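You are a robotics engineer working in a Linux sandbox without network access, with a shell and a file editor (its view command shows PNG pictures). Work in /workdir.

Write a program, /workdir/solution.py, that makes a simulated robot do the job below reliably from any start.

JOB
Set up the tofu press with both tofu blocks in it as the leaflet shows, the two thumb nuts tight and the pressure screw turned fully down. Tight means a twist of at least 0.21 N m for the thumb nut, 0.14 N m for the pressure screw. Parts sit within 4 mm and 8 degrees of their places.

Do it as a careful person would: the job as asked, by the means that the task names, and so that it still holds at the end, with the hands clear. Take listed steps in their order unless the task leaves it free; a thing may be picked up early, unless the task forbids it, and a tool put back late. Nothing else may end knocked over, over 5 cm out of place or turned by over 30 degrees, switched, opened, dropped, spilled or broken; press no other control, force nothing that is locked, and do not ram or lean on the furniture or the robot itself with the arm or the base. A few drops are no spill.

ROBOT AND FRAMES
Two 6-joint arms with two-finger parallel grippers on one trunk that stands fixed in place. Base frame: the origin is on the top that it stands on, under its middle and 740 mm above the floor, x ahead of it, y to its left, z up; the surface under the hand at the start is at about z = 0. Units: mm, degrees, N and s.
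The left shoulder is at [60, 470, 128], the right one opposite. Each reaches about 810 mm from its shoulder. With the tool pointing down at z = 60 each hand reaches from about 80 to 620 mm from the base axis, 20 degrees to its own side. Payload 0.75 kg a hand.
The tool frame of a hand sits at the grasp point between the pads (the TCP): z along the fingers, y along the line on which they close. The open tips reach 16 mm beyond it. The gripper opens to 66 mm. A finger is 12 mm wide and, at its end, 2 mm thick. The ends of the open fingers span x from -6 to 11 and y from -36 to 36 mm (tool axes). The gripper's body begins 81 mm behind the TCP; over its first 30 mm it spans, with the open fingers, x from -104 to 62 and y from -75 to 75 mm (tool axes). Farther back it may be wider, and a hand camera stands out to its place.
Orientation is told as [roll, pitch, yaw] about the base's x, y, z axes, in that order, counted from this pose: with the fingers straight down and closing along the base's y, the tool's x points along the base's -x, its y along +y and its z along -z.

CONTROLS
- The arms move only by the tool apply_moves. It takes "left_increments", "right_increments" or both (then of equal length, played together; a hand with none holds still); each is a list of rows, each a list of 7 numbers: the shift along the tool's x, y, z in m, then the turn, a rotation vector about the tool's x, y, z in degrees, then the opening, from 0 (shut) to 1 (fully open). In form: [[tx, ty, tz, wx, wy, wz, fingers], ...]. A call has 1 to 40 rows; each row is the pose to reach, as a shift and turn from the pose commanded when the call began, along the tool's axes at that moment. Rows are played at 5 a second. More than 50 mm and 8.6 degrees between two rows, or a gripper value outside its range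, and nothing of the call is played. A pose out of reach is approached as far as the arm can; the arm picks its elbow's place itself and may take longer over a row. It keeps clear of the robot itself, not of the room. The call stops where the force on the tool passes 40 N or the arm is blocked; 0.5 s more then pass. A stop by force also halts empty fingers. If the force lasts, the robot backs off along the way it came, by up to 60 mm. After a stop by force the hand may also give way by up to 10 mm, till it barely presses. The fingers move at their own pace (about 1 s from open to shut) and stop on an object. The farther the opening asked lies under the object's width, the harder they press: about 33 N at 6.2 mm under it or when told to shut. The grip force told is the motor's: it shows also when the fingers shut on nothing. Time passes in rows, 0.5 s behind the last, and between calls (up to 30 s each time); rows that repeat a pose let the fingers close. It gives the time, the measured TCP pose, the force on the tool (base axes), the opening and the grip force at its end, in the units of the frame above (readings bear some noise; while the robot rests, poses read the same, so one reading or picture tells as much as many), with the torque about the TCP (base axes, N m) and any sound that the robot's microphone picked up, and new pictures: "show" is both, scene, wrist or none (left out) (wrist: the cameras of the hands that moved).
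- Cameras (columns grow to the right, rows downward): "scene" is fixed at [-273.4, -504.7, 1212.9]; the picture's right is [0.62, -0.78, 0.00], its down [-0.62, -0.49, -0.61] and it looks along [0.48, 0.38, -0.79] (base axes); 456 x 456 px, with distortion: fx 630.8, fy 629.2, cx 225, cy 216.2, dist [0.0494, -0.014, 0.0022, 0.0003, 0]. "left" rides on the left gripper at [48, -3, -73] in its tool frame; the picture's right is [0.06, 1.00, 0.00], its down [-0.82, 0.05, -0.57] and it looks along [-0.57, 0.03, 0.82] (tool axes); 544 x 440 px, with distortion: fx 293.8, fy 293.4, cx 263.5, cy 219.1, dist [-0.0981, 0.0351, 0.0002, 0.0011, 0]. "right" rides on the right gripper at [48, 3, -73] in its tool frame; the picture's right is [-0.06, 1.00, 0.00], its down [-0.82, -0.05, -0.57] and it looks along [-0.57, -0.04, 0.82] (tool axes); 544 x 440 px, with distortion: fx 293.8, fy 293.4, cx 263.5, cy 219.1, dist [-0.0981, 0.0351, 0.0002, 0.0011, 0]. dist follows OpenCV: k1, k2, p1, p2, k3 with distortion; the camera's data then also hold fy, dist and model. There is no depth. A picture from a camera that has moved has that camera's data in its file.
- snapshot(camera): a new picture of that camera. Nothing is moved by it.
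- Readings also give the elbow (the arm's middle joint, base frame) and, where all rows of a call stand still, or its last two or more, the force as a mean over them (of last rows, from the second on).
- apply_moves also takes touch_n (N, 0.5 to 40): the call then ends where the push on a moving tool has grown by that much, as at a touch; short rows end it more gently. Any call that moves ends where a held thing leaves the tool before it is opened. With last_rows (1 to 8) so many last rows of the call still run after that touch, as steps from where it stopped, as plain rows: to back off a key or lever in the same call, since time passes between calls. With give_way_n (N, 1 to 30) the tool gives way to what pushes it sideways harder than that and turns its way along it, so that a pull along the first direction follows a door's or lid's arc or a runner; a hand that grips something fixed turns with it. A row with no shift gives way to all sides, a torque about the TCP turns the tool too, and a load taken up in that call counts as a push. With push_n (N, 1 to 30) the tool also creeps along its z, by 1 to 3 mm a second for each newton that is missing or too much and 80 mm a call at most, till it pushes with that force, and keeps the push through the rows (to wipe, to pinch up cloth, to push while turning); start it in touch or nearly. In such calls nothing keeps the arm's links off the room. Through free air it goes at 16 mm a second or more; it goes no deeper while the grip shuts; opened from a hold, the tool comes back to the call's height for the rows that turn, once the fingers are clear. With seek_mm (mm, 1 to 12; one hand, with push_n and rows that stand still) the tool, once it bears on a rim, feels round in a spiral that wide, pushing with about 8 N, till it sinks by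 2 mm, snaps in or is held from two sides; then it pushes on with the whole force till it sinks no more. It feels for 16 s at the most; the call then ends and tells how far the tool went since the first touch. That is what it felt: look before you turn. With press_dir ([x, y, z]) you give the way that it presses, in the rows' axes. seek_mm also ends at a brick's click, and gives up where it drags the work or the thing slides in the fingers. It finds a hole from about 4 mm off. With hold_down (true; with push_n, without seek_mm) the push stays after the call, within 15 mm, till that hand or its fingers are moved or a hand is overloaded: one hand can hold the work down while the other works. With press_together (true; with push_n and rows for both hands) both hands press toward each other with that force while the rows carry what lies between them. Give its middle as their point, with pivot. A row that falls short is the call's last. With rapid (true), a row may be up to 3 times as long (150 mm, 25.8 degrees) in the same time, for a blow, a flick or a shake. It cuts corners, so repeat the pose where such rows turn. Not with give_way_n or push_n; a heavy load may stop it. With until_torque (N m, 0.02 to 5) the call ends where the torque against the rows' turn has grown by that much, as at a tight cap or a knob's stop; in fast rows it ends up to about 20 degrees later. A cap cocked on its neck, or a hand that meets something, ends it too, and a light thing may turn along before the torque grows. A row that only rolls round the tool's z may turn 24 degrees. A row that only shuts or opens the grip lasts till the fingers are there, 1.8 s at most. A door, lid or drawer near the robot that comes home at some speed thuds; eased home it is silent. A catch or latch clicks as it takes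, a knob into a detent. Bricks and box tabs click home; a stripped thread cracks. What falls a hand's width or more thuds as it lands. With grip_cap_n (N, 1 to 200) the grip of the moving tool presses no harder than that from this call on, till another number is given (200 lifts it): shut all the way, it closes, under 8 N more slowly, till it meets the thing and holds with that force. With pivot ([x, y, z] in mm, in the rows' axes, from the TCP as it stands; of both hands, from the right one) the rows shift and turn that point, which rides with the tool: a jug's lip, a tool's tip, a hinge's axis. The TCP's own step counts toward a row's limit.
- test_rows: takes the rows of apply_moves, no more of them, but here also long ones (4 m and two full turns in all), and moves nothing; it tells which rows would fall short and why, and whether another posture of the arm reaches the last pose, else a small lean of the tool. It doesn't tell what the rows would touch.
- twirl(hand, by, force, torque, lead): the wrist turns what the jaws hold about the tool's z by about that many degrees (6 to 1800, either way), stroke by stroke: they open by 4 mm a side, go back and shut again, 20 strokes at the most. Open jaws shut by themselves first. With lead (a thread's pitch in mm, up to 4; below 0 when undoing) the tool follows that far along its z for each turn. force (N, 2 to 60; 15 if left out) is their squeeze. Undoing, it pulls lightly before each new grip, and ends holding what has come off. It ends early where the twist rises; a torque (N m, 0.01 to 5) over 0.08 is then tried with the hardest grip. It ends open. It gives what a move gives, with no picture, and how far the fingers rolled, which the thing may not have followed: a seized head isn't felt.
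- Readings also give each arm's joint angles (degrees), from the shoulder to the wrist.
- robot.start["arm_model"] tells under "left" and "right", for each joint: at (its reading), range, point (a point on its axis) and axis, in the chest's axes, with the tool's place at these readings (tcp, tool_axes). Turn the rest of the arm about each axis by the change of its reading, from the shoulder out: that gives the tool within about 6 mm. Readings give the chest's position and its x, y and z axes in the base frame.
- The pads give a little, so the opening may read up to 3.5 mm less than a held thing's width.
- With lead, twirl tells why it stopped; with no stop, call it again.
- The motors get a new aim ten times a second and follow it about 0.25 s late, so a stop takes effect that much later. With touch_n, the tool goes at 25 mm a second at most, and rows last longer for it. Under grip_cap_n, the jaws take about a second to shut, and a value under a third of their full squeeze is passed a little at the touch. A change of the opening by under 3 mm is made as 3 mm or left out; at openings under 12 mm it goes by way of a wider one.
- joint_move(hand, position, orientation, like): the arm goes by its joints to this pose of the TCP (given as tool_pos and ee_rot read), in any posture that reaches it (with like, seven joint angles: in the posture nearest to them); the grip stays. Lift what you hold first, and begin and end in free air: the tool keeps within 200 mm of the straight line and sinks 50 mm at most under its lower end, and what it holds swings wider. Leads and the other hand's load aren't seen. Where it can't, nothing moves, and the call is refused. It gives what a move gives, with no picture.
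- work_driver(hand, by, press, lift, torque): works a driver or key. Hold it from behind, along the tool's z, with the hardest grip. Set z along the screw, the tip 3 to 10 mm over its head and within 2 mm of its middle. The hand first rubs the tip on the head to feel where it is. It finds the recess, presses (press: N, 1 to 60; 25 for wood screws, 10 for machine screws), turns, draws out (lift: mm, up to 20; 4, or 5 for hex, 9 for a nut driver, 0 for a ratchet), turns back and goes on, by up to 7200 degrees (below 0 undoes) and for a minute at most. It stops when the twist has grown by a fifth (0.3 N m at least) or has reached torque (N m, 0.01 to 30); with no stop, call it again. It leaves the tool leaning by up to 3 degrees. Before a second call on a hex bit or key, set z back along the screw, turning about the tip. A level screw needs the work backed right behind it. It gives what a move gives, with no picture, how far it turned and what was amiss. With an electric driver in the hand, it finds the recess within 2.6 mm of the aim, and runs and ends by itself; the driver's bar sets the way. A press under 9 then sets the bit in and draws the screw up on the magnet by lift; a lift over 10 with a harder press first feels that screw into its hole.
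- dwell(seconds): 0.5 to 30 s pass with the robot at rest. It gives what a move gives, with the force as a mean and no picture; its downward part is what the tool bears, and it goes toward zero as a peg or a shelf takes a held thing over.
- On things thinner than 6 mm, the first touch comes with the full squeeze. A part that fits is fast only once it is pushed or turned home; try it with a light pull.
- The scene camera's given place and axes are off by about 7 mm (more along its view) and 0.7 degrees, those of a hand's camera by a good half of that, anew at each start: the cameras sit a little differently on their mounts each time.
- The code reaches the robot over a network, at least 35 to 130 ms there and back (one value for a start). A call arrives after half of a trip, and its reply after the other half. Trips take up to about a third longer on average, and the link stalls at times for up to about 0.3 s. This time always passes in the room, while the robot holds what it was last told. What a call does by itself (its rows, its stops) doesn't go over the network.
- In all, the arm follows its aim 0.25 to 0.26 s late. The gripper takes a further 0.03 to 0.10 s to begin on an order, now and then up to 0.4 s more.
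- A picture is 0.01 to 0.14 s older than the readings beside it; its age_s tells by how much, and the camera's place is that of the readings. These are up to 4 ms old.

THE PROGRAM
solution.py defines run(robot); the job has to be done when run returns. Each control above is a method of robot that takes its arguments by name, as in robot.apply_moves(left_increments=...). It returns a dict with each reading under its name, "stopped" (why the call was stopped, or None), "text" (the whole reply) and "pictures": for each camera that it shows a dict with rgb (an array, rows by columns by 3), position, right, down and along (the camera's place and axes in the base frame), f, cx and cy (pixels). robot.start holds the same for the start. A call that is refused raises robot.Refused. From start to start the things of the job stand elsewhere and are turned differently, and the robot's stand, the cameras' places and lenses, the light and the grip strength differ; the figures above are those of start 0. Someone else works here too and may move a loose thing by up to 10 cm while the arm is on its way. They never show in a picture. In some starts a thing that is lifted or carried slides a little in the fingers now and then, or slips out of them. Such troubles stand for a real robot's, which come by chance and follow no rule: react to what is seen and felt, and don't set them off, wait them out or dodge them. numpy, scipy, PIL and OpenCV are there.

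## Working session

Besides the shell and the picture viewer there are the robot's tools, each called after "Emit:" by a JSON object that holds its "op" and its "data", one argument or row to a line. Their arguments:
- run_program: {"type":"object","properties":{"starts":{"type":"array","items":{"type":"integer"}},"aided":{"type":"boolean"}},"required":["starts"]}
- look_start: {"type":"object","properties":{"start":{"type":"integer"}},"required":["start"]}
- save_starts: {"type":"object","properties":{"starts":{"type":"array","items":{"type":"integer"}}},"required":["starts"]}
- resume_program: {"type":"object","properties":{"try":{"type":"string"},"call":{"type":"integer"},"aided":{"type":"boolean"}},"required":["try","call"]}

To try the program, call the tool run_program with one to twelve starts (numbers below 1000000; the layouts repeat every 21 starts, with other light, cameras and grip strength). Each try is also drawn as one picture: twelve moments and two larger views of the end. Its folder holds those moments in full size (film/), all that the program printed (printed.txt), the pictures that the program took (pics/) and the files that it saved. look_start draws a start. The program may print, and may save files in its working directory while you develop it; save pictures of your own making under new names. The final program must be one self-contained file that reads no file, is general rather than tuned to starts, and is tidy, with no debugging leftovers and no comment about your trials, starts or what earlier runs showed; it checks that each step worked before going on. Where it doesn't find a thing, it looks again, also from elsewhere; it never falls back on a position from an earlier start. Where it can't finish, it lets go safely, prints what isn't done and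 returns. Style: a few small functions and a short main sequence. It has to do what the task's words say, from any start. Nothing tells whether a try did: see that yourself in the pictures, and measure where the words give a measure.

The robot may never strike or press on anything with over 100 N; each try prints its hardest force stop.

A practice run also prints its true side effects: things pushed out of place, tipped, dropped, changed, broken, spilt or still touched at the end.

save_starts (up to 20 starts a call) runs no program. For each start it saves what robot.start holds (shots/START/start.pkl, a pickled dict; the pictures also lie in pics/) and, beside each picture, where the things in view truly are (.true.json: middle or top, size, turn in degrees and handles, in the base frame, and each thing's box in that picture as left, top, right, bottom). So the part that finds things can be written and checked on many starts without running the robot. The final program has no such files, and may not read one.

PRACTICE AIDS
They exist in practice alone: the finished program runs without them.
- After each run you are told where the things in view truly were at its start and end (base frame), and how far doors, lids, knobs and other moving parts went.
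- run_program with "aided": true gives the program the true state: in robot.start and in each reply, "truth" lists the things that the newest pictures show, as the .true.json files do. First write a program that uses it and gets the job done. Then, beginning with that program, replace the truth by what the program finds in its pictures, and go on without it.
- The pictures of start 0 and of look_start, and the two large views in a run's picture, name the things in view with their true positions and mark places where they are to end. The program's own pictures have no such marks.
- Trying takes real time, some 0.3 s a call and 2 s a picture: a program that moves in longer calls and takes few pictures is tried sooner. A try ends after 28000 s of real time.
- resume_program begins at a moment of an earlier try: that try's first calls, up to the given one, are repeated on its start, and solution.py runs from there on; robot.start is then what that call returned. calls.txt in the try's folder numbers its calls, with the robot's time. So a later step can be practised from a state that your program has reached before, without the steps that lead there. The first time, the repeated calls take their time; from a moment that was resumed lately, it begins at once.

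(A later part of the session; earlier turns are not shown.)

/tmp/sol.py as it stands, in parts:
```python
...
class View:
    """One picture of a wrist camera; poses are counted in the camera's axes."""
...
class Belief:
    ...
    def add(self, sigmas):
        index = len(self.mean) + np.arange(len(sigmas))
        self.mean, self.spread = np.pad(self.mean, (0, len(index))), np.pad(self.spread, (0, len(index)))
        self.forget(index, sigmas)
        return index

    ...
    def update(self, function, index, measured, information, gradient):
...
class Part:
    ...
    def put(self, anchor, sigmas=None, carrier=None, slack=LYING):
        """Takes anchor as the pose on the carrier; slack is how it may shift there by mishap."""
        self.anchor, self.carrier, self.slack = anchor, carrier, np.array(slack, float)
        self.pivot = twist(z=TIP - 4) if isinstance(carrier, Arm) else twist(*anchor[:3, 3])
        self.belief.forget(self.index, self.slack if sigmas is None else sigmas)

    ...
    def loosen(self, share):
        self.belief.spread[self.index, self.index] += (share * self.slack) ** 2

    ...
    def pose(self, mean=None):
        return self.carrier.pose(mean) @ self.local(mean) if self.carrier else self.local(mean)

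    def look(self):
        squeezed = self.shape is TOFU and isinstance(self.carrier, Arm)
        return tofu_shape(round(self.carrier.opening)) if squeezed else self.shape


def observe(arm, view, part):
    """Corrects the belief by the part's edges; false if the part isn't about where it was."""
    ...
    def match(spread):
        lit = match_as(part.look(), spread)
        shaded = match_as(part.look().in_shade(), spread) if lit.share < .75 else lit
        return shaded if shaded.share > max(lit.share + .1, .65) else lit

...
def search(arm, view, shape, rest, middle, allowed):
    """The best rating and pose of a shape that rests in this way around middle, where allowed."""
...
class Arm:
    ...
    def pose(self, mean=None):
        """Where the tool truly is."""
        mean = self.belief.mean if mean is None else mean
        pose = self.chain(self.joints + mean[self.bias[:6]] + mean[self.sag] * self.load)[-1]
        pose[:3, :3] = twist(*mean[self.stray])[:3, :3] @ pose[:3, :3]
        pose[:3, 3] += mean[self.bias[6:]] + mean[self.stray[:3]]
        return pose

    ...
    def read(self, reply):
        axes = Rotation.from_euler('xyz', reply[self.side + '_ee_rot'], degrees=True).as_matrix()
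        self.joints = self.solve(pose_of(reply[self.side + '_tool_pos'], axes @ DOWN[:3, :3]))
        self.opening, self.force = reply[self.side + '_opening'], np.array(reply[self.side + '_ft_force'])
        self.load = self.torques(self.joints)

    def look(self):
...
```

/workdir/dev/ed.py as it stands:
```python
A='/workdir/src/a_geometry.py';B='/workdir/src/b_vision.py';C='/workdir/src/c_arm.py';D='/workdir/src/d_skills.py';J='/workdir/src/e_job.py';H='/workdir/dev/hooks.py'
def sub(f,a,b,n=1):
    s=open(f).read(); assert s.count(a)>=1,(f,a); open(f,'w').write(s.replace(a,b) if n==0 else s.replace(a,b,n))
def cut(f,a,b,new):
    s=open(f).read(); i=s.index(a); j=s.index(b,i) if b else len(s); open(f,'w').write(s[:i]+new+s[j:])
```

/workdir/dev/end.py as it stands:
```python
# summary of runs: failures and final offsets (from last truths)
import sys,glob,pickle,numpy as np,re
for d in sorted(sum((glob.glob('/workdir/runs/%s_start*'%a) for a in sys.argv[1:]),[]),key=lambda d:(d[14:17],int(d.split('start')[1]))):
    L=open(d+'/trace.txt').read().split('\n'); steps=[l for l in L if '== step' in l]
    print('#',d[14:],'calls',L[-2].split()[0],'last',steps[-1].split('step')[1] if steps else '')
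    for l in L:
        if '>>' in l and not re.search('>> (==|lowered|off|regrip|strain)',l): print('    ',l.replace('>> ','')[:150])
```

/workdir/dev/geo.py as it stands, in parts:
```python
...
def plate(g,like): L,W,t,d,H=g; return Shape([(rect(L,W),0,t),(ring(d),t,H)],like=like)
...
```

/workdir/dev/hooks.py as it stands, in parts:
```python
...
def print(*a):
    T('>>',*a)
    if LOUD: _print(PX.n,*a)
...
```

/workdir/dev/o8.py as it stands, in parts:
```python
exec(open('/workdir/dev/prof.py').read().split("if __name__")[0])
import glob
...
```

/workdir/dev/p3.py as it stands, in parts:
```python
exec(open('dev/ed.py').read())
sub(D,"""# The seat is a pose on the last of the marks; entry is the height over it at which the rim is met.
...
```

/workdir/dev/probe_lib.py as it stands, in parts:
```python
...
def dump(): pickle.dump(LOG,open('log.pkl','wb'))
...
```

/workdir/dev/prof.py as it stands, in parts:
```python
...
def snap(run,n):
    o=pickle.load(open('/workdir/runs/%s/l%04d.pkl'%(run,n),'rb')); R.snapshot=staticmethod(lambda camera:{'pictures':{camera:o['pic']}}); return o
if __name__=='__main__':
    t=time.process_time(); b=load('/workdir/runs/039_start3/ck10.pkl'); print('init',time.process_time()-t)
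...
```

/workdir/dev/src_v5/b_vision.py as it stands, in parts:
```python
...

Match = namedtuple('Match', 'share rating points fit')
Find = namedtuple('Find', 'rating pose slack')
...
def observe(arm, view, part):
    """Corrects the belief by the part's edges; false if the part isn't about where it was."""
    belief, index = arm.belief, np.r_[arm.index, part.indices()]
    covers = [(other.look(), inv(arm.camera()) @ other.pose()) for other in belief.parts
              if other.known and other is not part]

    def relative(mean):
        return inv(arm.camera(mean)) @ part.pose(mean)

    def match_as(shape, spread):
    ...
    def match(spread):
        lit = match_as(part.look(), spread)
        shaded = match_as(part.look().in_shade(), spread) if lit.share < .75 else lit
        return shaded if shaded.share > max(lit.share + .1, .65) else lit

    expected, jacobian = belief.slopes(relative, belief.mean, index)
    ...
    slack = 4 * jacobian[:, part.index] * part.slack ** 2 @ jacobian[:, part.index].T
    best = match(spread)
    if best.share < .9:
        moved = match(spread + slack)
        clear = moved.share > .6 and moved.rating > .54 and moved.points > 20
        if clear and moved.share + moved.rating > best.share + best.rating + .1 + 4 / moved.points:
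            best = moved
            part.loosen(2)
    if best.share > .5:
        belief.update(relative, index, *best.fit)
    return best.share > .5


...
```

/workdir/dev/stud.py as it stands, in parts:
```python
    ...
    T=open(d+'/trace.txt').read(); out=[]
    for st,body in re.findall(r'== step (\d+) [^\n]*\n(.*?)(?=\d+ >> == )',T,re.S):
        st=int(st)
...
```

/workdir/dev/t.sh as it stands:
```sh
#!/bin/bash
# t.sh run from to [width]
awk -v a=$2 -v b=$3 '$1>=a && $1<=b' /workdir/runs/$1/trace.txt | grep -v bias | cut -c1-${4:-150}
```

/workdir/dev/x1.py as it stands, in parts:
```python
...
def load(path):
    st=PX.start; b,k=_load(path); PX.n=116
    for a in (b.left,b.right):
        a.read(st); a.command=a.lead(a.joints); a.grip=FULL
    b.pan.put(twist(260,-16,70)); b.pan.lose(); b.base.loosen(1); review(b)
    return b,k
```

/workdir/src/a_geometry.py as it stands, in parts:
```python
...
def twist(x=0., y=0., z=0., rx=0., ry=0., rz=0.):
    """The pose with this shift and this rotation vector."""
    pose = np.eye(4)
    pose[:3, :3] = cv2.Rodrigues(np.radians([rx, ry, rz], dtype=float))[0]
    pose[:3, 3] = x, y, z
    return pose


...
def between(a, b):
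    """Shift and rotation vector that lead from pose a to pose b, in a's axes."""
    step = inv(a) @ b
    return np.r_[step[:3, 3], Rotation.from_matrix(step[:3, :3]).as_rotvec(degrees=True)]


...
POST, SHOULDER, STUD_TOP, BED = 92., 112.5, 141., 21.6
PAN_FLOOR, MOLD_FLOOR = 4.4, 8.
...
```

```bash
cd /workdir; python3 dev/end.py 052 | cut -c1-400; grep ">> " runs/052_start149/trace.txt | cut -c1-160 | sed -n '8,60p'
```

```text
# 052_start138 calls 889 last  11 pressure screw
     143 first tofu block: the left arm was stopped: stopped in row 6 (left hand): the held thing left the tool; the commanded pose is now the measured one
# 052_start139 calls 879 last  11 pressure screw
# 052_start142 calls 909 last  11 pressure screw
# 052_start143 calls 860 last  11 pressure screw
# 052_start144 calls 899 last  11 pressure screw
     55 drip pan: the drip pan is no longer there
# 052_start148 calls 917 last  11 pressure screw
     309 first washer: the washer is no longer there
     344 first washer: the washer is no longer there
# 052_start149 calls 696 last  3 first tofu block
     91 mold: the mold is no longer there
     156 first tofu block: the left arm was stopped: stopped in row 2 (left hand): the held thing left the tool; the commanded pose is now the measured one
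     248 first tofu block: the fingers could not get round the tofu block
     337 first tofu block: the tofu block is no longer there
     423 first tofu block: the fingers could not get round the tofu block
     507 first tofu block: the fingers could not get round the tofu block
     591 first tofu block: the fingers could not get round the tofu block
     686 first tofu block: the fingers shut to 66 mm on the tofu block
# 052_start150 calls 951 last  11 pressure screw
     392 first nut: the right arm was stopped: stopped in row 6 (right hand): the held thing left the tool; the commanded pose is now the measured one
     695 second nut: the right arm was stopped: stopped in row 25 (right hand): the held thing left the tool; the commanded pose is now the measured one
     741 pressure screw: the pressure screw is no longer there
# 052_start151 calls 858 last  11 pressure screw
# 052_start153 calls 867 last  11 pressure screw
     107 first tofu block: the tofu block is no longer there
     172 second tofu block: the left arm was stopped: stopped in row 6 (left hand): the held thing left the tool; the commanded pose is now the measured on
# 052_start157 calls 851 last  11 pressure screw
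# 052_start158 calls 859 last  11 pressure screw
     84 mold: the mold is no longer there
     178 second tofu block: the tofu block is no longer there
91 >> mold: the mold is no longer there
120 >> lowered mold 21 [-0.8  0.6 20.4] [ 0.2  0.1 -0. ]
124 >> lowered mold 9 [ 0.1 -0.2  9.8] [-0.1 -0.1  0. ]
131 >> lowered mold 0.0 [-0.1  0.2  1.4] [-0.2 -0.2  0. ]
137 >> off mold [ 0.2  1.1  0.6  0.3 -0.1 -0.4]
137 >> == step 3 first tofu block
156 >> first tofu block: the left arm was stopped: stopped in row 2 (left hand): the held thing left the tool; the commanded pose is now the measured one
248 >> first tofu block: the fingers could not get round the tofu block
337 >> first tofu block: the tofu block is no longer there
423 >> first tofu block: the fingers could not get round the tofu block
507 >> first tofu block: the fingers could not get round the tofu block
591 >> first tofu block: the fingers could not get round the tofu block
686 >> first tofu block: the fingers shut to 66 mm on the tofu block
692 >> == end
```

```bash
cd /workdir; dev/t.sh 052_start149 150 172 170 | grep -v "search"; echo ...; dev/t.sh 052_start149 225 250 170;  python3 - <<'E'
import pickle,numpy as np,glob
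np.set_printoptions(precision=1,suppress=True)
prev=None
for f in sorted(glob.glob('runs/052_start149/l0[1-6]*.pkl')):
    d=pickle.load(open(f,'rb')); s=[(t['centre'],t.get('yaw'),t.get('tilt')) for t in d['truth'] if 'block' in t['name'] or 'mold' in t['name']]
    if d['n']>140 and s!=prev and len(s)==3: print(d['n'],s); prev=s
E
```

```text
150 apply l [419.6 396.2  48.4] F [-1.3  0.   1.8] M 0.05 op 50.0 1.7 
151 apply l [418.2 396.2  88.1] F [ 0.2  0.4 -4.3] M -0.01 op 50.0 1.4 
152    obs tofu block True r0.64 s0.79/52 r0.64 s0.82/53 shift [ 0.1 -0.1 -0.1 -0.2 -0.2  0. ] at [417.8 396.   43.9]
153 test every row is in reach
154 apply l [216.6 -12.7 174.2] F [-3.4 10.5 -4.8] M -0.05 op 50.0 2.0 
155    obs base True r0.70 s0.92/166 shift [-0.1 -0.3 -0.  -0.   0.  -0. ] at [240.4 -12.5   0.2]
155    obs mold True r0.66 s0.85/124 r0.58 s0.53/141 r0.75 s0.88/124 shift [ 0.   0.   0.  -0.  -0.1  0. ] at [240.2 -13.7  26.8]
155    obs tofu block True r0.66 s0.78/52 r0.67 s0.84/54 shift [ 0.   0.  -0.   0.1 -0.1  0. ] at [213.6 -13.7 131.2]
156 apply l [218.3 -12.9 156.1] F [-1.4 -1.9  1.8] M 0.08 op 43.0 0.0  stopped in row 2 (left hand): the held thing left the tool; the commanded pose is now the measured 
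156 >> first tofu block: the left arm was stopped: stopped in row 2 (left hand): the held thing left the tool; the commanded pose is now the measured one
157 apply l [219.  -13.  211.9] F [-2.1  4.9 -2.1] M -0.07 op 13.3 0.2 
158 apply l [219.3 -13.5 210.2] F [ 1.9 -4.1  2.1] M 0.01 op 59.5 0.2 
159 apply l [219.3 -13.4 210.2] F [ 1.3 -4.4  1.3] M 0.01 op 59.5 0.1 
160 apply l [218.3 -11.3 265.4] F [-0.3  5.  -2. ] M -0.03 op 59.5 0.1 
161 apply r [ 258.7 -424.9  260.9] F [ 0.  -0.2  0.1] M 0.0 op 66.1 0.0 
162 apply l [219.4  42.  222.9] F [ 1.9 -8.2  2.9] M 0.06 op 66.1 0.1 
163    obs base True r0.79 s0.83/402 r0.75 s0.82/411 shift [ 0.7  0.4 -0.   0.   0.  -0. ] at [239.8 -12.9   0.1]
164    obs mold True r0.69 s0.82/432 r0.70 s0.81/432 shift [ 0.  -0.  -0.  -0.1  0.   0.1] at [239.3 -14.   26.8]
165 apply l [195.8  54.4 252.1] F [ 0.7 -1.  -2.8] M -0.08 op 66.1 0.1 
166    obs tofu block False r0.18 r0.18 r0.18 r0.18 shift [ 0.  0.  0.  0. -0.  0.] at [449.8 281.9   5. ]
167 apply l [311.  339.6 258.6] F [ 3.8 -3.   3.1] M 0.1 op 66.1 0.1 
168    obs tofu block True r0.87 s0.97/66 shift [-0.  -0.1 -0.1 -0.  -0.  -0. ] at [449.8 281.9   4.9]
169 apply l [523.6 299.7 220.9] F [-8.4  3.6 -4.5] M -0.09 op 66.1 0.0 
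171 apply l [392.5 319.4 257.3] F [ 5.9 -2.4  3.2] M -0.09 op 66.1 0.1 
172    obs tofu block True r0.87 s0.95/66 shift [ 0.   0.  -0.   0.   0.  -0.1] at [449.8 281.9   4.9]
...
225 apply l [262.7 357.  229.3] F [ 3.5 -0.2  2.3] M -0.08 op 66.1 0.0 
226    obs tofu block True r0.88 s0.98/66 shift [-0.  -0.1 -0.  -0.  -0.  -0. ] at [449.9 281.8   4.7]
226    search TOFU 0.51 [208.  430.7   3. ]
227 apply l [357.9 237.6 223.7] F [-3.7  4.  -3. ] M -0.1 op 66.1 0.1 
228    obs tofu block True r0.78 s1.00/36 shift [ 0.   0.1  0.   0.   0.  -0. ] at [449.8 281.9   4.7]
228    search TOFU 0.56 [589.6 216.9   3.9]
229 apply l [339.1 463.7 232.3] F [ 4.8 -1.4  2.3] M 0.1 op 66.1 0.1 
230    obs tofu block True r0.92 s0.94/66 shift [ 0. -0.  0. -0.  0. -0.] at [449.8 281.9   4.7]
230    search TOFU 0.61 [270.5 522.1   3.5]
231 apply l [255.6 534.4 114.4] F [ 1.7 -1.6  1.7] M 0.08 op 66.1 0.0 
232    search TOFU 0.53 [283.2 472.3   3.3]
233 apply l [310.   86.9 225.5] F [-3.9  6.2 -3.7] M 0.08 op 66.1 0.1 
234    obs tofu block False r0.18 r0.18 r0.18 r0.18 shift [-0.  0. -0.  0.  0. -0.] at [449.8 281.9   4.7]
234    search TOFU 0.67 [ 371.8 -160.8    4.4]
235 apply l [342.9  -9.8 213.3] F [-0.6  1.2  1.5] M 0.01 op 66.1 0.2 
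236    search TOFU 0.45 [ 370.5 -158.     3.5]
237 apply l [249.3  31.  223.8] F [-2.4  5.9 -2.9] M 0.02 op 66.1 0.0 
238    obs tofu block False r0.18 r0.18 r0.18 r0.18 shift [-0.  0. -0.  0.  0. -0.] at [449.8 281.9   4.7]
238    search TOFU 0.55 [ 95.5 -11.5   3. ]
239 apply l [381.7 115.2 227.7] F [-6.6  5.6 -4.3] M 0.03 op 66.1 0.0 
240    obs tofu block False r0.18 r0.18 r0.18 r0.18 shift [-0.  0. -0.  0.  0. -0.] at [449.8 281.9   4.7]
240    search TOFU 0.54 [620.   50.7   3.9]
241 apply l [220.4  43.5 222.2] F [-0.3  4.4 -1.6] M -0.04 op 66.1 0.1 
242    search TOFU 0.79 [215.1 -27.8  19.9]
242    search TOFU 0.72 [211.8 -15.2  34.6]
242    search TOFU 0.62 [211.4  16.7  87.7]
242    obs tofu block True r0.83 s0.74/33 r0.79 s0.77/31 r0.88 s0.91/28 shift [-2.4  2.  -6.5  6.8  0.4 -1.1] at [212.8 -30.   13.5]
243 test every row is in reach
244 apply l [224.6 -26.5 119.7] F [ 1.1 -2.1  2.3] M 0.11 op 66.1 0.0 
245    obs tofu block True r0.63 s0.55/30 r0.72 s0.69/30 r0.70 s0.84/23 shift [ 3.6  5.2  4.3  3.5  0.  -1.1] at [208.8 -25.6  18.2]
245    obs base True r0.55 s0.89/134 r0.54 s0.87/136 shift [-1.1  0.   0.  -0.   0.1 -0. ] at [241.8 -12.7   0.2]
245    obs drip pan False r0.54 s0.40/68 r0.74 s0.64/69 r0.67 s0.54/82 r0.80 s0.55/84 shift [-0.  0.  0.  0. -0.  0.] at [241.7 -13.2  22.3]
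245    obs mold True r0.76 s0.83/363 r0.76 s0.84/363 shift [ 0.  -0.1  0.1 -0.1 -0.   0. ] at [241.4 -13.7  26.9]
246 apply l [219.9 -28.7  98.9] F [ 2.8 -4.  15.5] M -0.02 op 66.1 0.0 
247    obs tofu block True r0.56 s0.54/25 r0.61 s0.47/25 r0.62 s0.84/21 shift [-2.  -4.2 -0.3 -7.5 -0.1  5. ] at [211.4 -28.3  16.7]
247    obs base True r0.55 s0.90/72 r0.57 s0.87/75 shift [-0.1  0.  -0.   0.   0.  -0. ] at [241.8 -12.7   0.2]
247    obs drip pan True r0.41 r0.52 s0.76/25 r0.60 s0.54/41 r0.66 s0.48/41 shift [ 0.  -0.   0.1 -0.2 -0.   0.2] at [241.7 -13.2  22.4]
247    obs mold True r0.68 s0.71/257 r0.73 s0.78/259 r0.68 s0.75/255 shift [ 0. -0.  0. -0.  0.  0.] at [241.4 -13.7  27. ]
248 apply l [218.9 -26.8 102.9] F [ 3.3 -1.3 15.6] M -0.27 op 66.1 0.0 
248    glide False [ -5.9  -1.2 -41.8] [ 0.   0.5 -0.2]
248 >> first tofu block: the fingers could not get round the tofu block
249 apply l [218.9 -27.1 103. ] F [ 3.2 -0.8 14. ] M -0.21 op 66.1 0.1 
250 apply l [217.7 -26.8 131.1] F [-3.1 10.6 -1.8] M 0.03 op 66.1 0.1 
142 [([242.0, -14.0, 57.0], 179.0, 0), ([419.0, 397.0, 24.0], 7.0, 0), ([450.0, 283.0, 24.0], -82.0, 0)]
152 [([242.0, -14.0, 57.0], 179.0, 0), ([418.0, 396.0, 64.0], 7.0, 0), ([450.0, 283.0, 24.0], -82.0, 0)]
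155 [([242.0, -14.0, 57.0], 179.0, 0), ([216.0, -14.0, 150.0], -1.0, 1), ([450.0, 283.0, 24.0], -82.0, 0)]
163 [([242.0, -14.0, 57.0], 179.0, 0), ([216.0, -13.0, 54.0], -4.0, 0), ([450.0, 283.0, 24.0], -82.0, 0)]
253 [([241.0, -15.0, 57.0], 180.0, 0), ([216.0, -14.0, 54.0], -4.0, 0), ([450.0, 283.0, 24.0], -82.0, 0)]
337 [([243.0, -15.0, 57.0], 180.0, 0), ([217.0, -15.0, 54.0], -3.0, 0), ([450.0, 283.0, 24.0], -82.0, 0)]
342 [([244.0, -15.0, 57.0], 180.0, 0), ([217.0, -15.0, 54.0], -3.0, 0), ([450.0, 283.0, 24.0], -82.0, 0)]
422 [([243.0, -17.0, 57.0], -180.0, 0), ([217.0, -16.0, 54.0], -3.0, 0), ([450.0, 283.0, 24.0], -82.0, 0)]
428 [([242.0, -17.0, 57.0], 180.0, 0), ([216.0, -16.0, 54.0], -3.0, 0), ([450.0, 283.0, 24.0], -82.0, 0)]
506 [([242.0, -17.0, 57.0], 180.0, 0), ([216.0, -17.0, 54.0], -3.0, 0), ([450.0, 283.0, 24.0], -82.0, 0)]
512 [([242.0, -17.0, 57.0], -180.0, 0), ([216.0, -16.0, 54.0], -3.0, 0), ([450.0, 283.0, 24.0], -82.0, 0)]
590 [([242.0, -17.0, 57.0], -180.0, 0), ([215.0, -17.0, 54.0], -3.0, 0), ([450.0, 283.0, 24.0], -82.0, 0)]
596 [([242.0, -17.0, 57.0], -180.0, 0), ([216.0, -16.0, 54.0], -3.0, 0), ([450.0, 283.0, 24.0], -82.0, 0)]
691 [([240.0, -14.0, 57.0], 180.0, 0), ([214.0, -13.0, 54.0], -3.0, 0), ([450.0, 283.0, 24.0], -82.0, 0)]
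```

```bash
cd /workdir; cat > dev/o9.py <<'E'
exec(open('/workdir/dev/prof.py').read().split("if __name__")[0])
import glob,re,sys
from multiprocessing import Pool
np.set_printoptions(precision=2,suppress=True,linewidth=200)
Q=[]
_p=View.polish; _f=View.fit
def polish(*a): r=_p(*a); Q.append([r[0],0]); return r
def fit(*a): r=_f(*a); (Q[-1].__setitem__(1,r[3]) if Q else 0); return r
View.polish=polish; View.fit=fit
def seats(b):
    return {1:(b.pan,b.base,twist(z=BED)),2:(b.mold,b.base,twist(z=BED+PAN_FLOOR)),3:(b.tofus[0],b.mold,twist(26,0,MOLD_FLOOR)),4:(b.tofus[1],b.mold,twist(-26,0,MOLD_FLOOR)),
     5:(b.plate,b.mold,twist(z=MOLD_FLOOR+40)),6:(b.bar,b.base,twist(z=SHOULDER)),7:(b.washers[0],b.base,twist(POST,0,SHOULDER+16.6)),8:(b.washers[1],b.base,twist(-POST,0,SHOULDER+16.6))}
def job(a):
    run,k=a; out=[]
    try:
        for tag,ck in (('absent',k),('present',k+1)):
            b=load(f'/workdir/runs/{run}/ck{ck}.pkl'); n=pickle.load(open(f'/workdir/runs/{run}/ck{ck}.pkl','rb'))['n']
            n=max(int(f[-8:-4]) for f in glob.glob(f'/workdir/runs/{run}/l*.pkl') if int(f[-8:-4])<=n)
            o=snap(run,n); arm=getattr(b,o['side']); v=arm.look()
            part,car,seat=seats(b)[k]; part.put(seat,(1.5,1.5,.7,.3,.3,1.5),car,[3]*6); Q.clear()
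            ok=observe(arm,v,part); off=between(car.pose()@seat,part.pose())
            out.append((k,tag,run,bool(ok),max(q[0] for q in Q),Q[0][0],max(q[1] for q in Q),norm(off[:2]),off[2]))
    except FileNotFoundError: pass
    return out
if __name__=='__main__':
    runs=[r.split('/')[-1] for r in sorted(glob.glob('/workdir/runs/05[12]_start*'))]
    R_=sum(Pool(8).map(job,[(r,k) for r in runs for k in range(1,9)]),[])
    pickle.dump(R_,open('/tmp/o9.pkl','wb'))
    for k in range(1,9):
        for tag in('absent','present'):
            L=[r for r in R_ if r[0]==k and r[1]==tag]
            print(k,tag,len(L),'seen',sum(r[3] for r in L),'first rating',np.percentile([r[5] for r in L],[0,10,50,90,100]),'seen ones max-rating',np.sort([r[4] for r in L if r[3]])[[0,-1]] if any(r[3] for r in L) else '')
E
nproc; time python3 dev/o9.py
```

```text
2
1 absent 24 seen 3 first rating [0.31 0.33 0.37 0.41 0.45] seen ones max-rating [0.55 0.56]
1 present 24 seen 24 first rating [0.73 0.79 0.84 0.88 0.9 ] seen ones max-rating [0.75 0.9 ]
2 absent 24 seen 0 first rating [0.29 0.31 0.35 0.39 0.42] seen ones max-rating 
2 present 24 seen 24 first rating [0.77 0.79 0.82 0.85 0.86] seen ones max-rating [0.77 0.86]
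3 absent 24 seen 23 first rating [0.26 0.31 0.38 0.46 0.49] seen ones max-rating [0.51 0.69]
3 present 23 seen 23 first rating [0.67 0.71 0.8  0.87 0.9 ] seen ones max-rating [0.67 0.9 ]
4 absent 23 seen 21 first rating [0.22 0.25 0.33 0.37 0.4 ] seen ones max-rating [0.59 0.7 ]
4 present 23 seen 23 first rating [0.67 0.69 0.76 0.81 0.87] seen ones max-rating [0.67 0.88]
5 absent 23 seen 16 first rating [0.41 0.44 0.51 0.54 0.55] seen ones max-rating [0.6  0.68]
5 present 23 seen 23 first rating [0.76 0.81 0.86 0.87 0.88] seen ones max-rating [0.76 0.88]
6 absent 23 seen 0 first rating [0.21 0.22 0.26 0.28 0.32] seen ones max-rating 
6 present 23 seen 23 first rating [0.73 0.77 0.8  0.83 0.85] seen ones max-rating [0.73 0.85]
7 absent 23 seen 0 first rating [0.18 0.18 0.18 0.32 0.34] seen ones max-rating 
7 present 23 seen 23 first rating [0.83 0.85 0.91 0.92 0.95] seen ones max-rating [0.83 0.95]
8 absent 23 seen 0 first rating [0.18 0.18 0.18 0.18 0.18] seen ones max-rating 
8 present 23 seen 23 first rating [0.8  0.82 0.88 0.93 0.93] seen ones max-rating [0.8  0.93]
real	2m1.686s
user	3m29.889s
sys	0m28.984s
```

```bash
cd /workdir; python3 - <<'E'
exec(open('dev/ed.py').read())
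sub(B,"Match = namedtuple('Match', 'share rating points fit')","Match = namedtuple('Match', 'share rating points fit plain', defaults=[0])")
sub(B,'''    """Corrects the belief by the part's edges; false if the part isn't about where it was."""''','''    """Corrects the belief by the part's edges; tells how plainly it shows about where it was, 0 if not at all."""''')
sub(B,"        return shaded if shaded.share > max(lit.share + .1, .65) else lit\n","        return (shaded if shaded.share > max(lit.share + .1, .65) else lit)._replace(plain=lit.rating)\n")
sub(B,"""    if best.share > .5:
        belief.update(relative, index, *best.fit)
    return best.share > .5
""","""    if best.share <= .5:
        return 0
    belief.update(relative, index, *best.fit)
    return best.plain
""")
E
cat > dev/o10.py <<'E'
exec(open('/workdir/dev/o9.py').read().split("def job")[0])
def job(a):
    run,k,n=a; out=[]
    for tag,kk in (('absent',k),('present',k-1)):
        if not 1<=kk<=8: continue
        try: b=load(f'/workdir/runs/{run}/ck{k}.pkl'); o=snap(run,n)
        except (FileNotFoundError,KeyError): continue
        arm=getattr(b,o['side'])
        if k==5 and b.right is arm:
            b=load(f'/workdir/runs/{run}/ck6.pkl'); b.plate.anchor=None; arm=b.right
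        v=arm.look(); part,car,seat=seats(b)[kk]; part.anchor=None; b.base.loosen(1)
        if not observe(arm,v,b.base): continue
        if car is b.mold: observe(arm,v,b.mold)
        part.put(seat,(1.5,1.5,.7,.3,.3,1.5),car,[3]*6); r=observe(arm,v,part); off=between(car.pose()@seat,part.pose())
        out.append((kk,tag,run,n,r,norm(off[:2]),off[2],norm(off[3:5])))
    return out
jobs=[]
for run in [r.split('/')[-1] for r in sorted(glob.glob('/workdir/runs/04[89]_start*')+glob.glob('/workdir/runs/05[0-2]_start*'))]:
    k=None; fail=False; seen=set()
    for l in open(f'/workdir/runs/{run}/trace.txt'):
        m=re.search(r'== step (\d+)',l)
        if m: k=int(m.group(1)); fail=False; first=True
        elif re.match(r'\d+ >> [a-z ]+: ',l): fail=True
        elif k and k<=9 and 'obs base True' in l and (fail or (k==5 and first)) :
            if (k,fail) not in seen: jobs.append((run,k,int(l.split()[0]))); seen.add((k,fail))
            fail=False; first=False
if __name__=='__main__':
    R_=sum(Pool(2).map(job,jobs),[])
    for k in range(1,9):
        for tag in('absent','present'):
            L=[r for r in R_ if r[0]==k and r[1]==tag]
            print(k,tag,np.sort([r[4] for r in L]), 'off max',np.max([r[5:] for r in L],0) if L and tag=='present' else '')
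    print([r[:5] for r in R_ if r[1]=='absent' and r[4]>.58])
E
time python3 dev/o10.py
```

```text
1 absent [0.   0.43] off max 
1 present [0.82 0.89] off max [1.21 0.29 0.07]
2 absent [0 0] off max 
2 present [0.71 0.82 0.82 0.84 0.84 0.86] off max [0.87 0.38 0.27]
3 absent [0.   0.   0.   0.31 0.54 0.57 0.88] off max 
3 present [0.   0.91 0.91 0.94] off max [0.99 0.39 0.24]
4 absent [0.36 0.61 0.64 0.67] off max 
4 present [0.8  0.81 0.82 0.83 0.83 0.83 0.83 0.84 0.84 0.84 0.84 0.84 0.86 0.87 0.87 0.87 0.88 0.88 0.88 0.88 0.88 0.88 0.89 0.89 0.89 0.9  0.9  0.9  0.91 0.92 0.92 0.93 0.94 0.94] off max [4.73 5.12 8.93]
5 absent [0.   0.   0.   0.   0.   0.   0.   0.48 0.49 0.49 0.49 0.5  0.5  0.5  0.5  0.5  0.51 0.51 0.51 0.51 0.52 0.52 0.53 0.53 0.53 0.54 0.54 0.55 0.55 0.55 0.55 0.55 0.56 0.57] off max 
5 present [] off max 
6 absent [] off max 
6 present [0.83] off max [0.14 0.67 0.16]
7 absent [0] off max 
7 present [] off max 
8 absent [] off max 
8 present [0 0 0 0] off max [0. 0. 0.]
[(4, 'absent', '051_start137', 211, np.float64(0.6355795796173404)), (3, 'absent', '052_start149', 163, np.float64(0.8782388193641255)), (4, 'absent', '052_start153', 179, np.float64(0.6724668303555488)), (4, 'absent', '052_start158', 183, np.float64(0.6081832721953296))]
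real	1m3.207s
user	1m50.941s
sys	0m9.976s
```

```bash
cd /workdir; python3 - <<'E'
import glob,re
tot=0
for run in sorted(glob.glob('runs/04[3-9]_start*')+glob.glob('runs/05*_start*')):
    try: L=open(run+'/trace.txt').read().split('\n')
    except: continue
    tot+=1; step=None; took=None; pos0=None; n=0
    for l in L:
        m=re.search(r'== step (\d+) (.*)',l)
        if m: step=m.group(2)
        if 'grip_cap_n' in l: took=int(l.split()[0]); pos0=re.search(r'\[(.*?)\]',l).group(1)
        if 'left the tool' in l and ' apply ' in l:
            print(run[5:],l.split()[0],'+%d'%(int(l.split()[0])-(took or 0)),step,[round(float(x)) for x in re.search(r'\[(.*?)\]',l).group(1).split()],'from',[round(float(x)) for x in pos0.split()],re.search(r'row \d+',l).group(0))
print(tot)
E
```

```text
043_start10 160 +5 first tofu block [342, 171, 144] from [449, 336, 48] row 15
043_start13 643 +20 second nut [130, -20, 154] from [142, -21, 155] row 1
043_start13 673 +13 second nut [155, 0, 156] from [142, 2, 154] row 1
043_start13 696 +6 second nut [153, -4, 155] from [146, -2, 154] row 1
043_start13 727 +13 second nut [149, -8, 155] from [138, -7, 155] row 1
043_start2 184 +5 second tofu block [329, 90, 155] from [448, 283, 47] row 16
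043_start2 529 +24 first nut [338, -23, 151] from [339, -21, 151] row 1
043_start2 545 +0 first nut [329, 5, 155] from [329, 5, 155] row 2
043_start4 761 +25 second nut [129, -15, 150] from [144, -16, 150] row 1
043_start6 163 +2 second tofu block [458, 366, 86] from [457, 366, 45] row 6
043_start7 420 +2 first nut [337, -3, 174] from [337, -3, 170] row 6
043_start8 651 +19 second nut [149, -19, 152] from [149, -19, 151] row 1
045_start14 384 +2 first nut [376, -299, 68] from [378, -299, 28] row 5
045_start42 250 +5 pressing plate [267, -240, 110] from [267, -252, 35] row 5
045_start94 142 +5 first tofu block [441, 321, 115] from [450, 338, 48] row 6
046_start101 184 +2 second tofu block [445, 231, 91] from [446, 230, 49] row 6
048_start114 196 +5 second tofu block [313, 113, 148] from [382, 293, 47] row 14
048_start114 417 +2 first nut [479, -259, 63] from [480, -258, 27] row 6
048_start116 106 +5 mold [297, 193, 119] from [333, 309, 67] row 10
051_start127 140 +2 first tofu block [458, 341, 88] from [458, 339, 48] row 5
051_start127 591 +2 second nut [274, -238, 68] from [274, -236, 28] row 5
051_start130 142 +5 first tofu block [419, 355, 93] from [418, 355, 48] row 1
051_start133 428 +5 first nut [431, -233, 151] from [496, -380, 28] row 15
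051_start137 204 +2 second tofu block [479, 351, 87] from [478, 351, 47] row 5
052_start138 143 +2 first tofu block [398, 310, 88] from [398, 309, 46] row 6
052_start149 156 +7 first tofu block [218, -13, 156] from [420, 396, 48] row 2
052_start150 392 +2 first nut [498, -214, 64] from [499, -213, 28] row 6
052_start150 695 +2 second nut [137, -7, 147] from [160, -11, 149] row 25
052_start153 172 +2 second tofu block [457, 365, 91] from [455, 366, 47] row 6
81
```

```bash
cd /workdir; dev/t.sh 052_start150 668 716 190 | grep -v "search"
```

```text
668 apply r [159.4 -10.8 152.6] F [-0.6 -2.7  0.1] M 0.1 op 28.0 12.5 
668 >> regrip [-0.2 -0.1  2.1]
669 apply r [159.3 -10.1 151.5] F [-0.7 -1.  -0.6] M 0.12 op 27.4 13.4 {'until_torque': 0.12}
670 apply r [159.  -11.5 151.6] F [-0.4 -0.9  0.2] M 0.04 op 48.2 0.2 
671 apply r [161.2 -11.8 174.7] F [-0.7 -1.4 -2.3] M -0.08 op 48.2 0.0 
672 apply r [162.9 -11.5 177.1] F [ 0.1  0.5 -1.2] M -0.04 op 48.2 0.0 
673    obs base True r0.61 s0.98/61 shift [ 0.2 -0.1 -0.   0.   0.   0. ] at [244.1 -22.2  -0.8]
673    obs cross bar True r0.74 s0.93/134 shift [0. 0. 0. 0. 0. 0.] at [244.1 -22.7 112.6]
673    obs thumb nut True r0.85 s0.94/60 shift [-0.1 -0.1 -0.8 -0.   0.  -7.4] at [153.5  -5.8 134.1]
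674 apply r [158.7 -11.  172.2] F [1.  5.2 1.6] M -0.02 op 48.2 0.0 
675 apply r [158.8 -11.2 166.6] F [-0.4  1.6  2.8] M -0.05 op 48.2 0.1 
676 apply r [160.6 -11.3 162.5] F [0.  1.2 1.7] M 0.09 op 48.2 0.0 
677 apply r [159.4 -11.4 159. ] F [0.1 1.1 2.5] M -0.07 op 48.2 0.1 
678 apply r [159.1 -11.8 155.6] F [-0.9  2.5  2.4] M -0.08 op 48.2 0.1 
679 apply r [158.6 -10.7 151.4] F [0.5 2.7 3.1] M 0.0 op 48.2 0.0 
679    glide True [ 0.7 -0.6  1. ] [-0.7  0.1 -0.1]
680 apply r [159.6 -10.7 150.6] F [0.9 3.4 4.7] M 0.03 op 27.4 12.1 {'grip_cap_n': 16}
681 apply r [159.6 -10.7 150.5] F [1.2 3.7 5. ] M -0.02 op 27.4 12.1 
681 >> regrip [-0.1 -0.   1.4]
682 apply r [159.6 -10.8 149.4] F [1.4 4.1 5.5] M 0.11 op 27.4 11.8 {'until_torque': 0.12}
683 apply r [159.4 -12.2 149.5] F [ 0.5 -3.2 -0.1] M 0.11 op 48.2 0.0 
684 apply r [159.7 -11.  172.5] F [ 1.   4.2 -0.3] M 0.05 op 48.2 0.0 
685 apply r [159.3 -10.9 174.7] F [ 1.9  3.6 -0.6] M -0.08 op 48.2 0.0 
686    obs base True r0.65 s1.00/59 shift [-0.4  0.3 -0.   0.   0.  -0.2] at [244.6 -22.3  -0.8]
686    obs cross bar True r0.75 s0.92/130 shift [0. 0. 0. 0. 0. 0.] at [244.5 -22.9 112.6]
686    obs thumb nut True r0.86 s0.96/60 shift [ -0.1  -0.2  -1.4   0.    0.  -24.4] at [153.9  -6.  132.7]
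687 apply r [158.2 -11.4 168.4] F [0.2 1.9 2.5] M -0.01 op 48.2 0.0 
688 apply r [160.2 -11.4 163.7] F [0.8 2.7 1.7] M 0.06 op 48.2 0.0 
689 apply r [159.4 -11.5 161.5] F [0.3 1.5 3.2] M 0.01 op 48.2 0.1 
690 apply r [159.6 -11.1 157.3] F [0.  0.6 2.7] M -0.03 op 48.2 0.1 
691 apply r [159.7 -11.8 153.5] F [0.1 1.5 2.3] M -0.1 op 48.2 0.0 
692 apply r [160.3 -11.3 149.5] F [0.  1.6 2.3] M 0.07 op 48.2 0.0 
692    glide True [-0.5 -0.2  1.5] [ 0.3 -0.2  0.1]
693 apply r [159.5 -10.7 148.7] F [-0.1  0.1  1.9] M 0.15 op 28.0 13.9 {'grip_cap_n': 16}
694 apply r [159.5 -10.7 148.7] F [-0.3  0.5  1.9] M 0.11 op 28.0 13.9 
694 >> regrip [-0.1 -0.1 -0. ]
695 apply r [136.7  -6.8 147.2] F [0.  0.8 1.1] M -0.1 op 0.0 17.6 {'until_torque': 0.12} stopped in row 25 (right hand): the held thing left the tool; the commanded pose is now the measured
695 >> second nut: the right arm was stopped: stopped in row 25 (right hand): the held thing left the tool; the commanded pose is now the measured one
696 apply l [263.7 427.1 259.5] F [ 0.3 -0.3  0.9] M 0.01 op 66.1 0.2 
697 apply r [137.5  -6.8 147.2] F [-0.1  0.  -0.5] M -0.08 op 12.0 0.1 
698 apply r [137.7  -6.7 200.1] F [-2.1 -8.  -3.8] M -0.03 op 12.0 0.0 
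699 apply r [234.9 -63.1 230.3] F [ 0.2  1.8 -2.8] M -0.11 op 65.8 0.0 
700    obs base True r0.76 s0.71/252 r0.76 s0.71/258 r0.75 s0.71/259 r0.77 s0.72/258 shift [ 2.2 -2.1 -0.  -0.  -0.  -1.2] at [242.9 -19.7  -0.8]
701    obs mold True r0.73 s0.73/224 r0.73 s0.73/226 r0.73 s0.84/226 shift [-0.  0. -0.  0. -0.  0.] at [243.2 -20.8  26.1]
701    obs cross bar True r0.78 s0.95/183 shift [-0. -0. -0. -0.  0. -0.] at [242.7 -20.6 112.6]
702 test every row is in reach
703 apply r [158.   -7.6 178.4] F [1.2 4.8 2.2] M 0.02 op 65.8 0.1 
704 apply r [158.5  -7.6 172.7] F [-0.8 -3.3  0. ] M 0.01 op 47.9 0.1 
705 apply r [159.5  -6.8 172. ] F [-1.3 -0.6  0.5] M -0.09 op 47.9 0.1 
706    obs base True r0.62 s1.00/61 shift [-0.2  0.4  0.   0.   0.  -0.1] at [243.  -20.3  -0.8]
706    obs cross bar True r0.74 s0.92/131 shift [ 0. -0.  0.  0.  0.  0.] at [243.1 -20.9 112.6]
706    obs thumb nut True r0.87 s0.92/60 shift [-0.1 -0.2 -0.4  0.  -0.  -0.5] at [152.9  -2.1 132.3]
707 apply r [159.   -6.7 171.3] F [0.9 3.9 3. ] M -0.08 op 47.9 0.2 
708 apply r [157.6  -7.6 163.2] F [0.7 2.7 1.7] M 0.02 op 47.9 0.0 
709 apply r [158.2  -7.5 158.7] F [0.2 2.2 2.4] M 0.07 op 47.9 0.1 
710 apply r [160.2  -7.7 155.1] F [0.8 2.1 2.9] M 0.08 op 47.9 0.1 
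711 apply r [158.6  -7.7 151.6] F [0.5 1.2 2.2] M -0.08 op 47.9 0.1 
711    glide True [ 0.2  0.1 -1.1] [-0.2 -0.2 -0.1]
712 apply r [158.2  -7.8 150.5] F [-0.1  3.   7.2] M 0.02 op 29.1 14.3 {'grip_cap_n': 16}
713 apply r [158.2  -7.8 150.5] F [-0.2  3.1  6.1] M 0.01 op 29.1 14.3 
713 >> regrip [-0.1 -0.2 -0.4]
714 apply r [162.4  -6.1 149.8] F [0.4 2.1 1. ] M -0.12 op 28.6 11.4 {'until_torque': 0.12} stopped in row 6 (right hand): the torque grew by the amount asked; the commanded pose is now the 
715 apply r [161.7  -6.5 149.9] F [-1.  -1.7 -0.6] M -0.04 op 47.6 0.0 
716 apply r [156.7  -6.3 182.4] F [ 0.4 -0.1 -2.4] M 0.08 op 47.6 0.0 
```

```bash
cd /workdir; cat dev/bears.py; python3 dev/bears.py 052
```

```text
import sys,glob,re
for d in sorted(sum((glob.glob('/workdir/runs/%s'%(a if '_' in a else a+'_start*')) for a in sys.argv[1:]),[])):
    L=open(d+'/trace.txt').read().split('\n')
    for i,l in enumerate(L):
        if '>> strain' in l:
            j=i-1; s=[]
            while 'regrip' not in L[j]: s.append(re.search(r'M (\S+) op (\S+) (\S+)',L[j]).groups()); j-=1
            s=s[::-1]; op0=re.search(r'op (\S+) (\S+)',L[j-1]).groups()
            print(d[14:],l.split()[0],L[j].split('regrip')[1],*op0,'|',' '.join('%d'%(100*float(a[0])) for a in s),'| op',*[a[1] for a in s[1::3]],s[-1][1])
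052_start138 538  [ 0.  -0.3 -0.1] 27.1 32.8 | 37 37 42 43 | op 27.1 27.1
052_start138 697  [-0.4 -0.5 -0.4] 29.0 33.0 | 33 28 33 30 23 21 23 19 10 8 5 -2 4 9 28 34 40 42 50 | op 29.0 28.7 28.4 27.7 27.1 27.1 27.1
052_start138 881  [0.1 0.1 0.7] 38.6 33.1 | 25 31 31 30 28 33 28 50 85 | op 38.6 38.6 38.6 38.6
052_start139 536  [-0.4 -0.5  0.5] 28.3 33.1 | 14 12 10 7 3 5 22 32 34 35 40 47 | op 28.1 27.6 27.0 26.8 26.8
052_start139 682  [-0.4 -0.1  0.5] 28.3 33.6 | 30 35 41 42 47 | op 28.3 28.3 28.3
052_start139 871  [ 0.3 -0.   0.8] 38.2 32.6 | 28 26 28 30 28 28 60 | op 38.2 38.2 38.2
052_start142 560  [-0.1  0.1 -0.1] 28.5 24.4 | 11 -1 1 4 7 20 22 30 34 32 41 42 43 | op 28.1 26.9 26.9 26.9 27.3
052_start142 706  [-0.3  0.4  0.3] 27.7 24.4 | 32 40 41 43 | op 27.7 27.7
052_start142 901  [0.2 0.  0.4] 38.6 23.6 | 30 28 31 30 32 30 30 31 50 48 39 41 49 54 56 | op 38.6 38.6 38.6 38.6 38.2 38.2
052_start143 505  [-0.5 -0.5  0.4] 26.9 33.5 | 39 36 40 48 | op 26.9 26.9
052_start143 664  [-0.5  0.8  0.7] 28.9 33.1 | 28 28 23 21 15 18 15 13 4 4 16 35 38 39 43 | op 28.7 28.3 27.8 27.0 26.9 26.9
052_start143 852  [ 0.2 -0.1  0.5] 38.5 32.9 | 25 30 35 31 31 32 55 | op 38.5 38.5 38.5
052_start144 540  [ 0.4 -0.6 -0.3] 28.9 25.5 | 28 30 39 36 35 32 35 31 28 27 25 21 21 16 13 14 7 8 6 -2 3 11 16 38 40 46 | op 28.9 28.9 29.2 28.9 28.9 28.1 27.8 27.0 27.0 27.0
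052_start144 705  [-0.  -0.3  0.2] 28.9 26.5 | 19 19 17 15 8 4 1 1 -10 10 15 28 33 35 38 39 41 49 | op 28.9 28.1 27.8 27.0 27.0 27.0 27.0
052_start144 891  [-0.1 -0.2  0.2] 38.5 25.8 | 32 31 32 35 33 30 56 | op 38.5 38.5 38.9
052_start148 570  [ 0.   0.2 -0.1] 28.5 33.3 | 13 7 7 4 -3 -3 11 28 36 43 | op 28.1 27.7 27.0 27.0
052_start148 724  [-0.2 -0.4 -0.4] 28.5 32.7 | 14 8 10 7 0 -18 13 21 30 35 40 39 42 43 | op 28.1 27.7 27.0 27.0 27.0 27.0
052_start148 909  [ 0.1 -0.1  0.1] 38.4 32.8 | 27 34 30 30 31 30 35 60 | op 38.4 38.4 38.4 38.4
052_start150 566  [0.1 0.4 0.1] 28.3 22.2 | 38 35 40 33 36 37 28 28 28 30 28 21 22 19 19 16 16 14 12 9 8 7 -12 3 15 24 35 49 | op 28.6 28.8 29.1 29.1 29.1 28.8 28.3 27.4 27.2 27.2
052_start150 730  [-0.2  0.2 -0.3] 27.2 22.7 | 42 46 | op 27.2 27.2
052_start150 943  [ 0.  -0.1 -0.4] 38.4 21.9 | 33 35 43 52 56 | op 38.4 38.4 38.4
052_start151 511  [-0.9 -0.5  0.1] 27.0 33.0 | 34 35 36 40 42 48 | op 27.0 27.0 27.0
052_start151 662  [-0.5  0.8  0.4] 28.4 33.4 | 12 7 6 1 -4 10 23 34 33 44 | op 28.1 27.3 27.0 27.0
052_start151 850  [ 0.1 -0.1  0.3] 38.6 33.1 | 28 32 34 35 63 | op 38.6 38.6 38.6
052_start153 523  [-0.1 -0.5  0.2] 27.7 33.0 | -1 -10 2 22 32 37 40 43 | op 27.4 26.6 27.0 27.0
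052_start153 669  [-0.2  0.5 -0.3] 27.4 33.0 | 34 40 40 43 | op 27.4 27.4
052_start153 859  [ 0.1 -0.3  0.9] 38.2 32.6 | 32 35 33 45 48 55 | op 38.2 38.2 38.2
052_start157 516  [ 0.4 -0.1 -0.4] 29.0 33.4 | 27 31 33 24 25 26 23 21 13 4 11 8 4 7 -2 5 19 34 39 43 | op 29.0 29.0 28.7 28.3 27.6 26.9 26.9 26.9
052_start157 662  [-0.1 -0.4 -0.2] 28.3 33.4 | 33 34 41 41 45 | op 28.3 28.3 28.3
052_start157 843  [ 0.1 -0.   0.3] 38.1 32.7 | 28 31 34 35 36 36 53 67 | op 38.1 38.1 38.1 38.1
052_start158 525  [ 0.6 -0.3 -0.5] 26.8 32.2 | 13 26 28 37 35 39 42 47 | op 26.8 26.8 26.8 26.8
052_start158 700  [ 0.1 -0.3 -0.5] 27.0 33.1 | 28 36 40 41 46 | op 27.0 27.0 27.0
052_start158 851  [ 0.2 -0.   0.7] 38.2 32.7 | 32 33 30 72 | op 38.2 38.2
```

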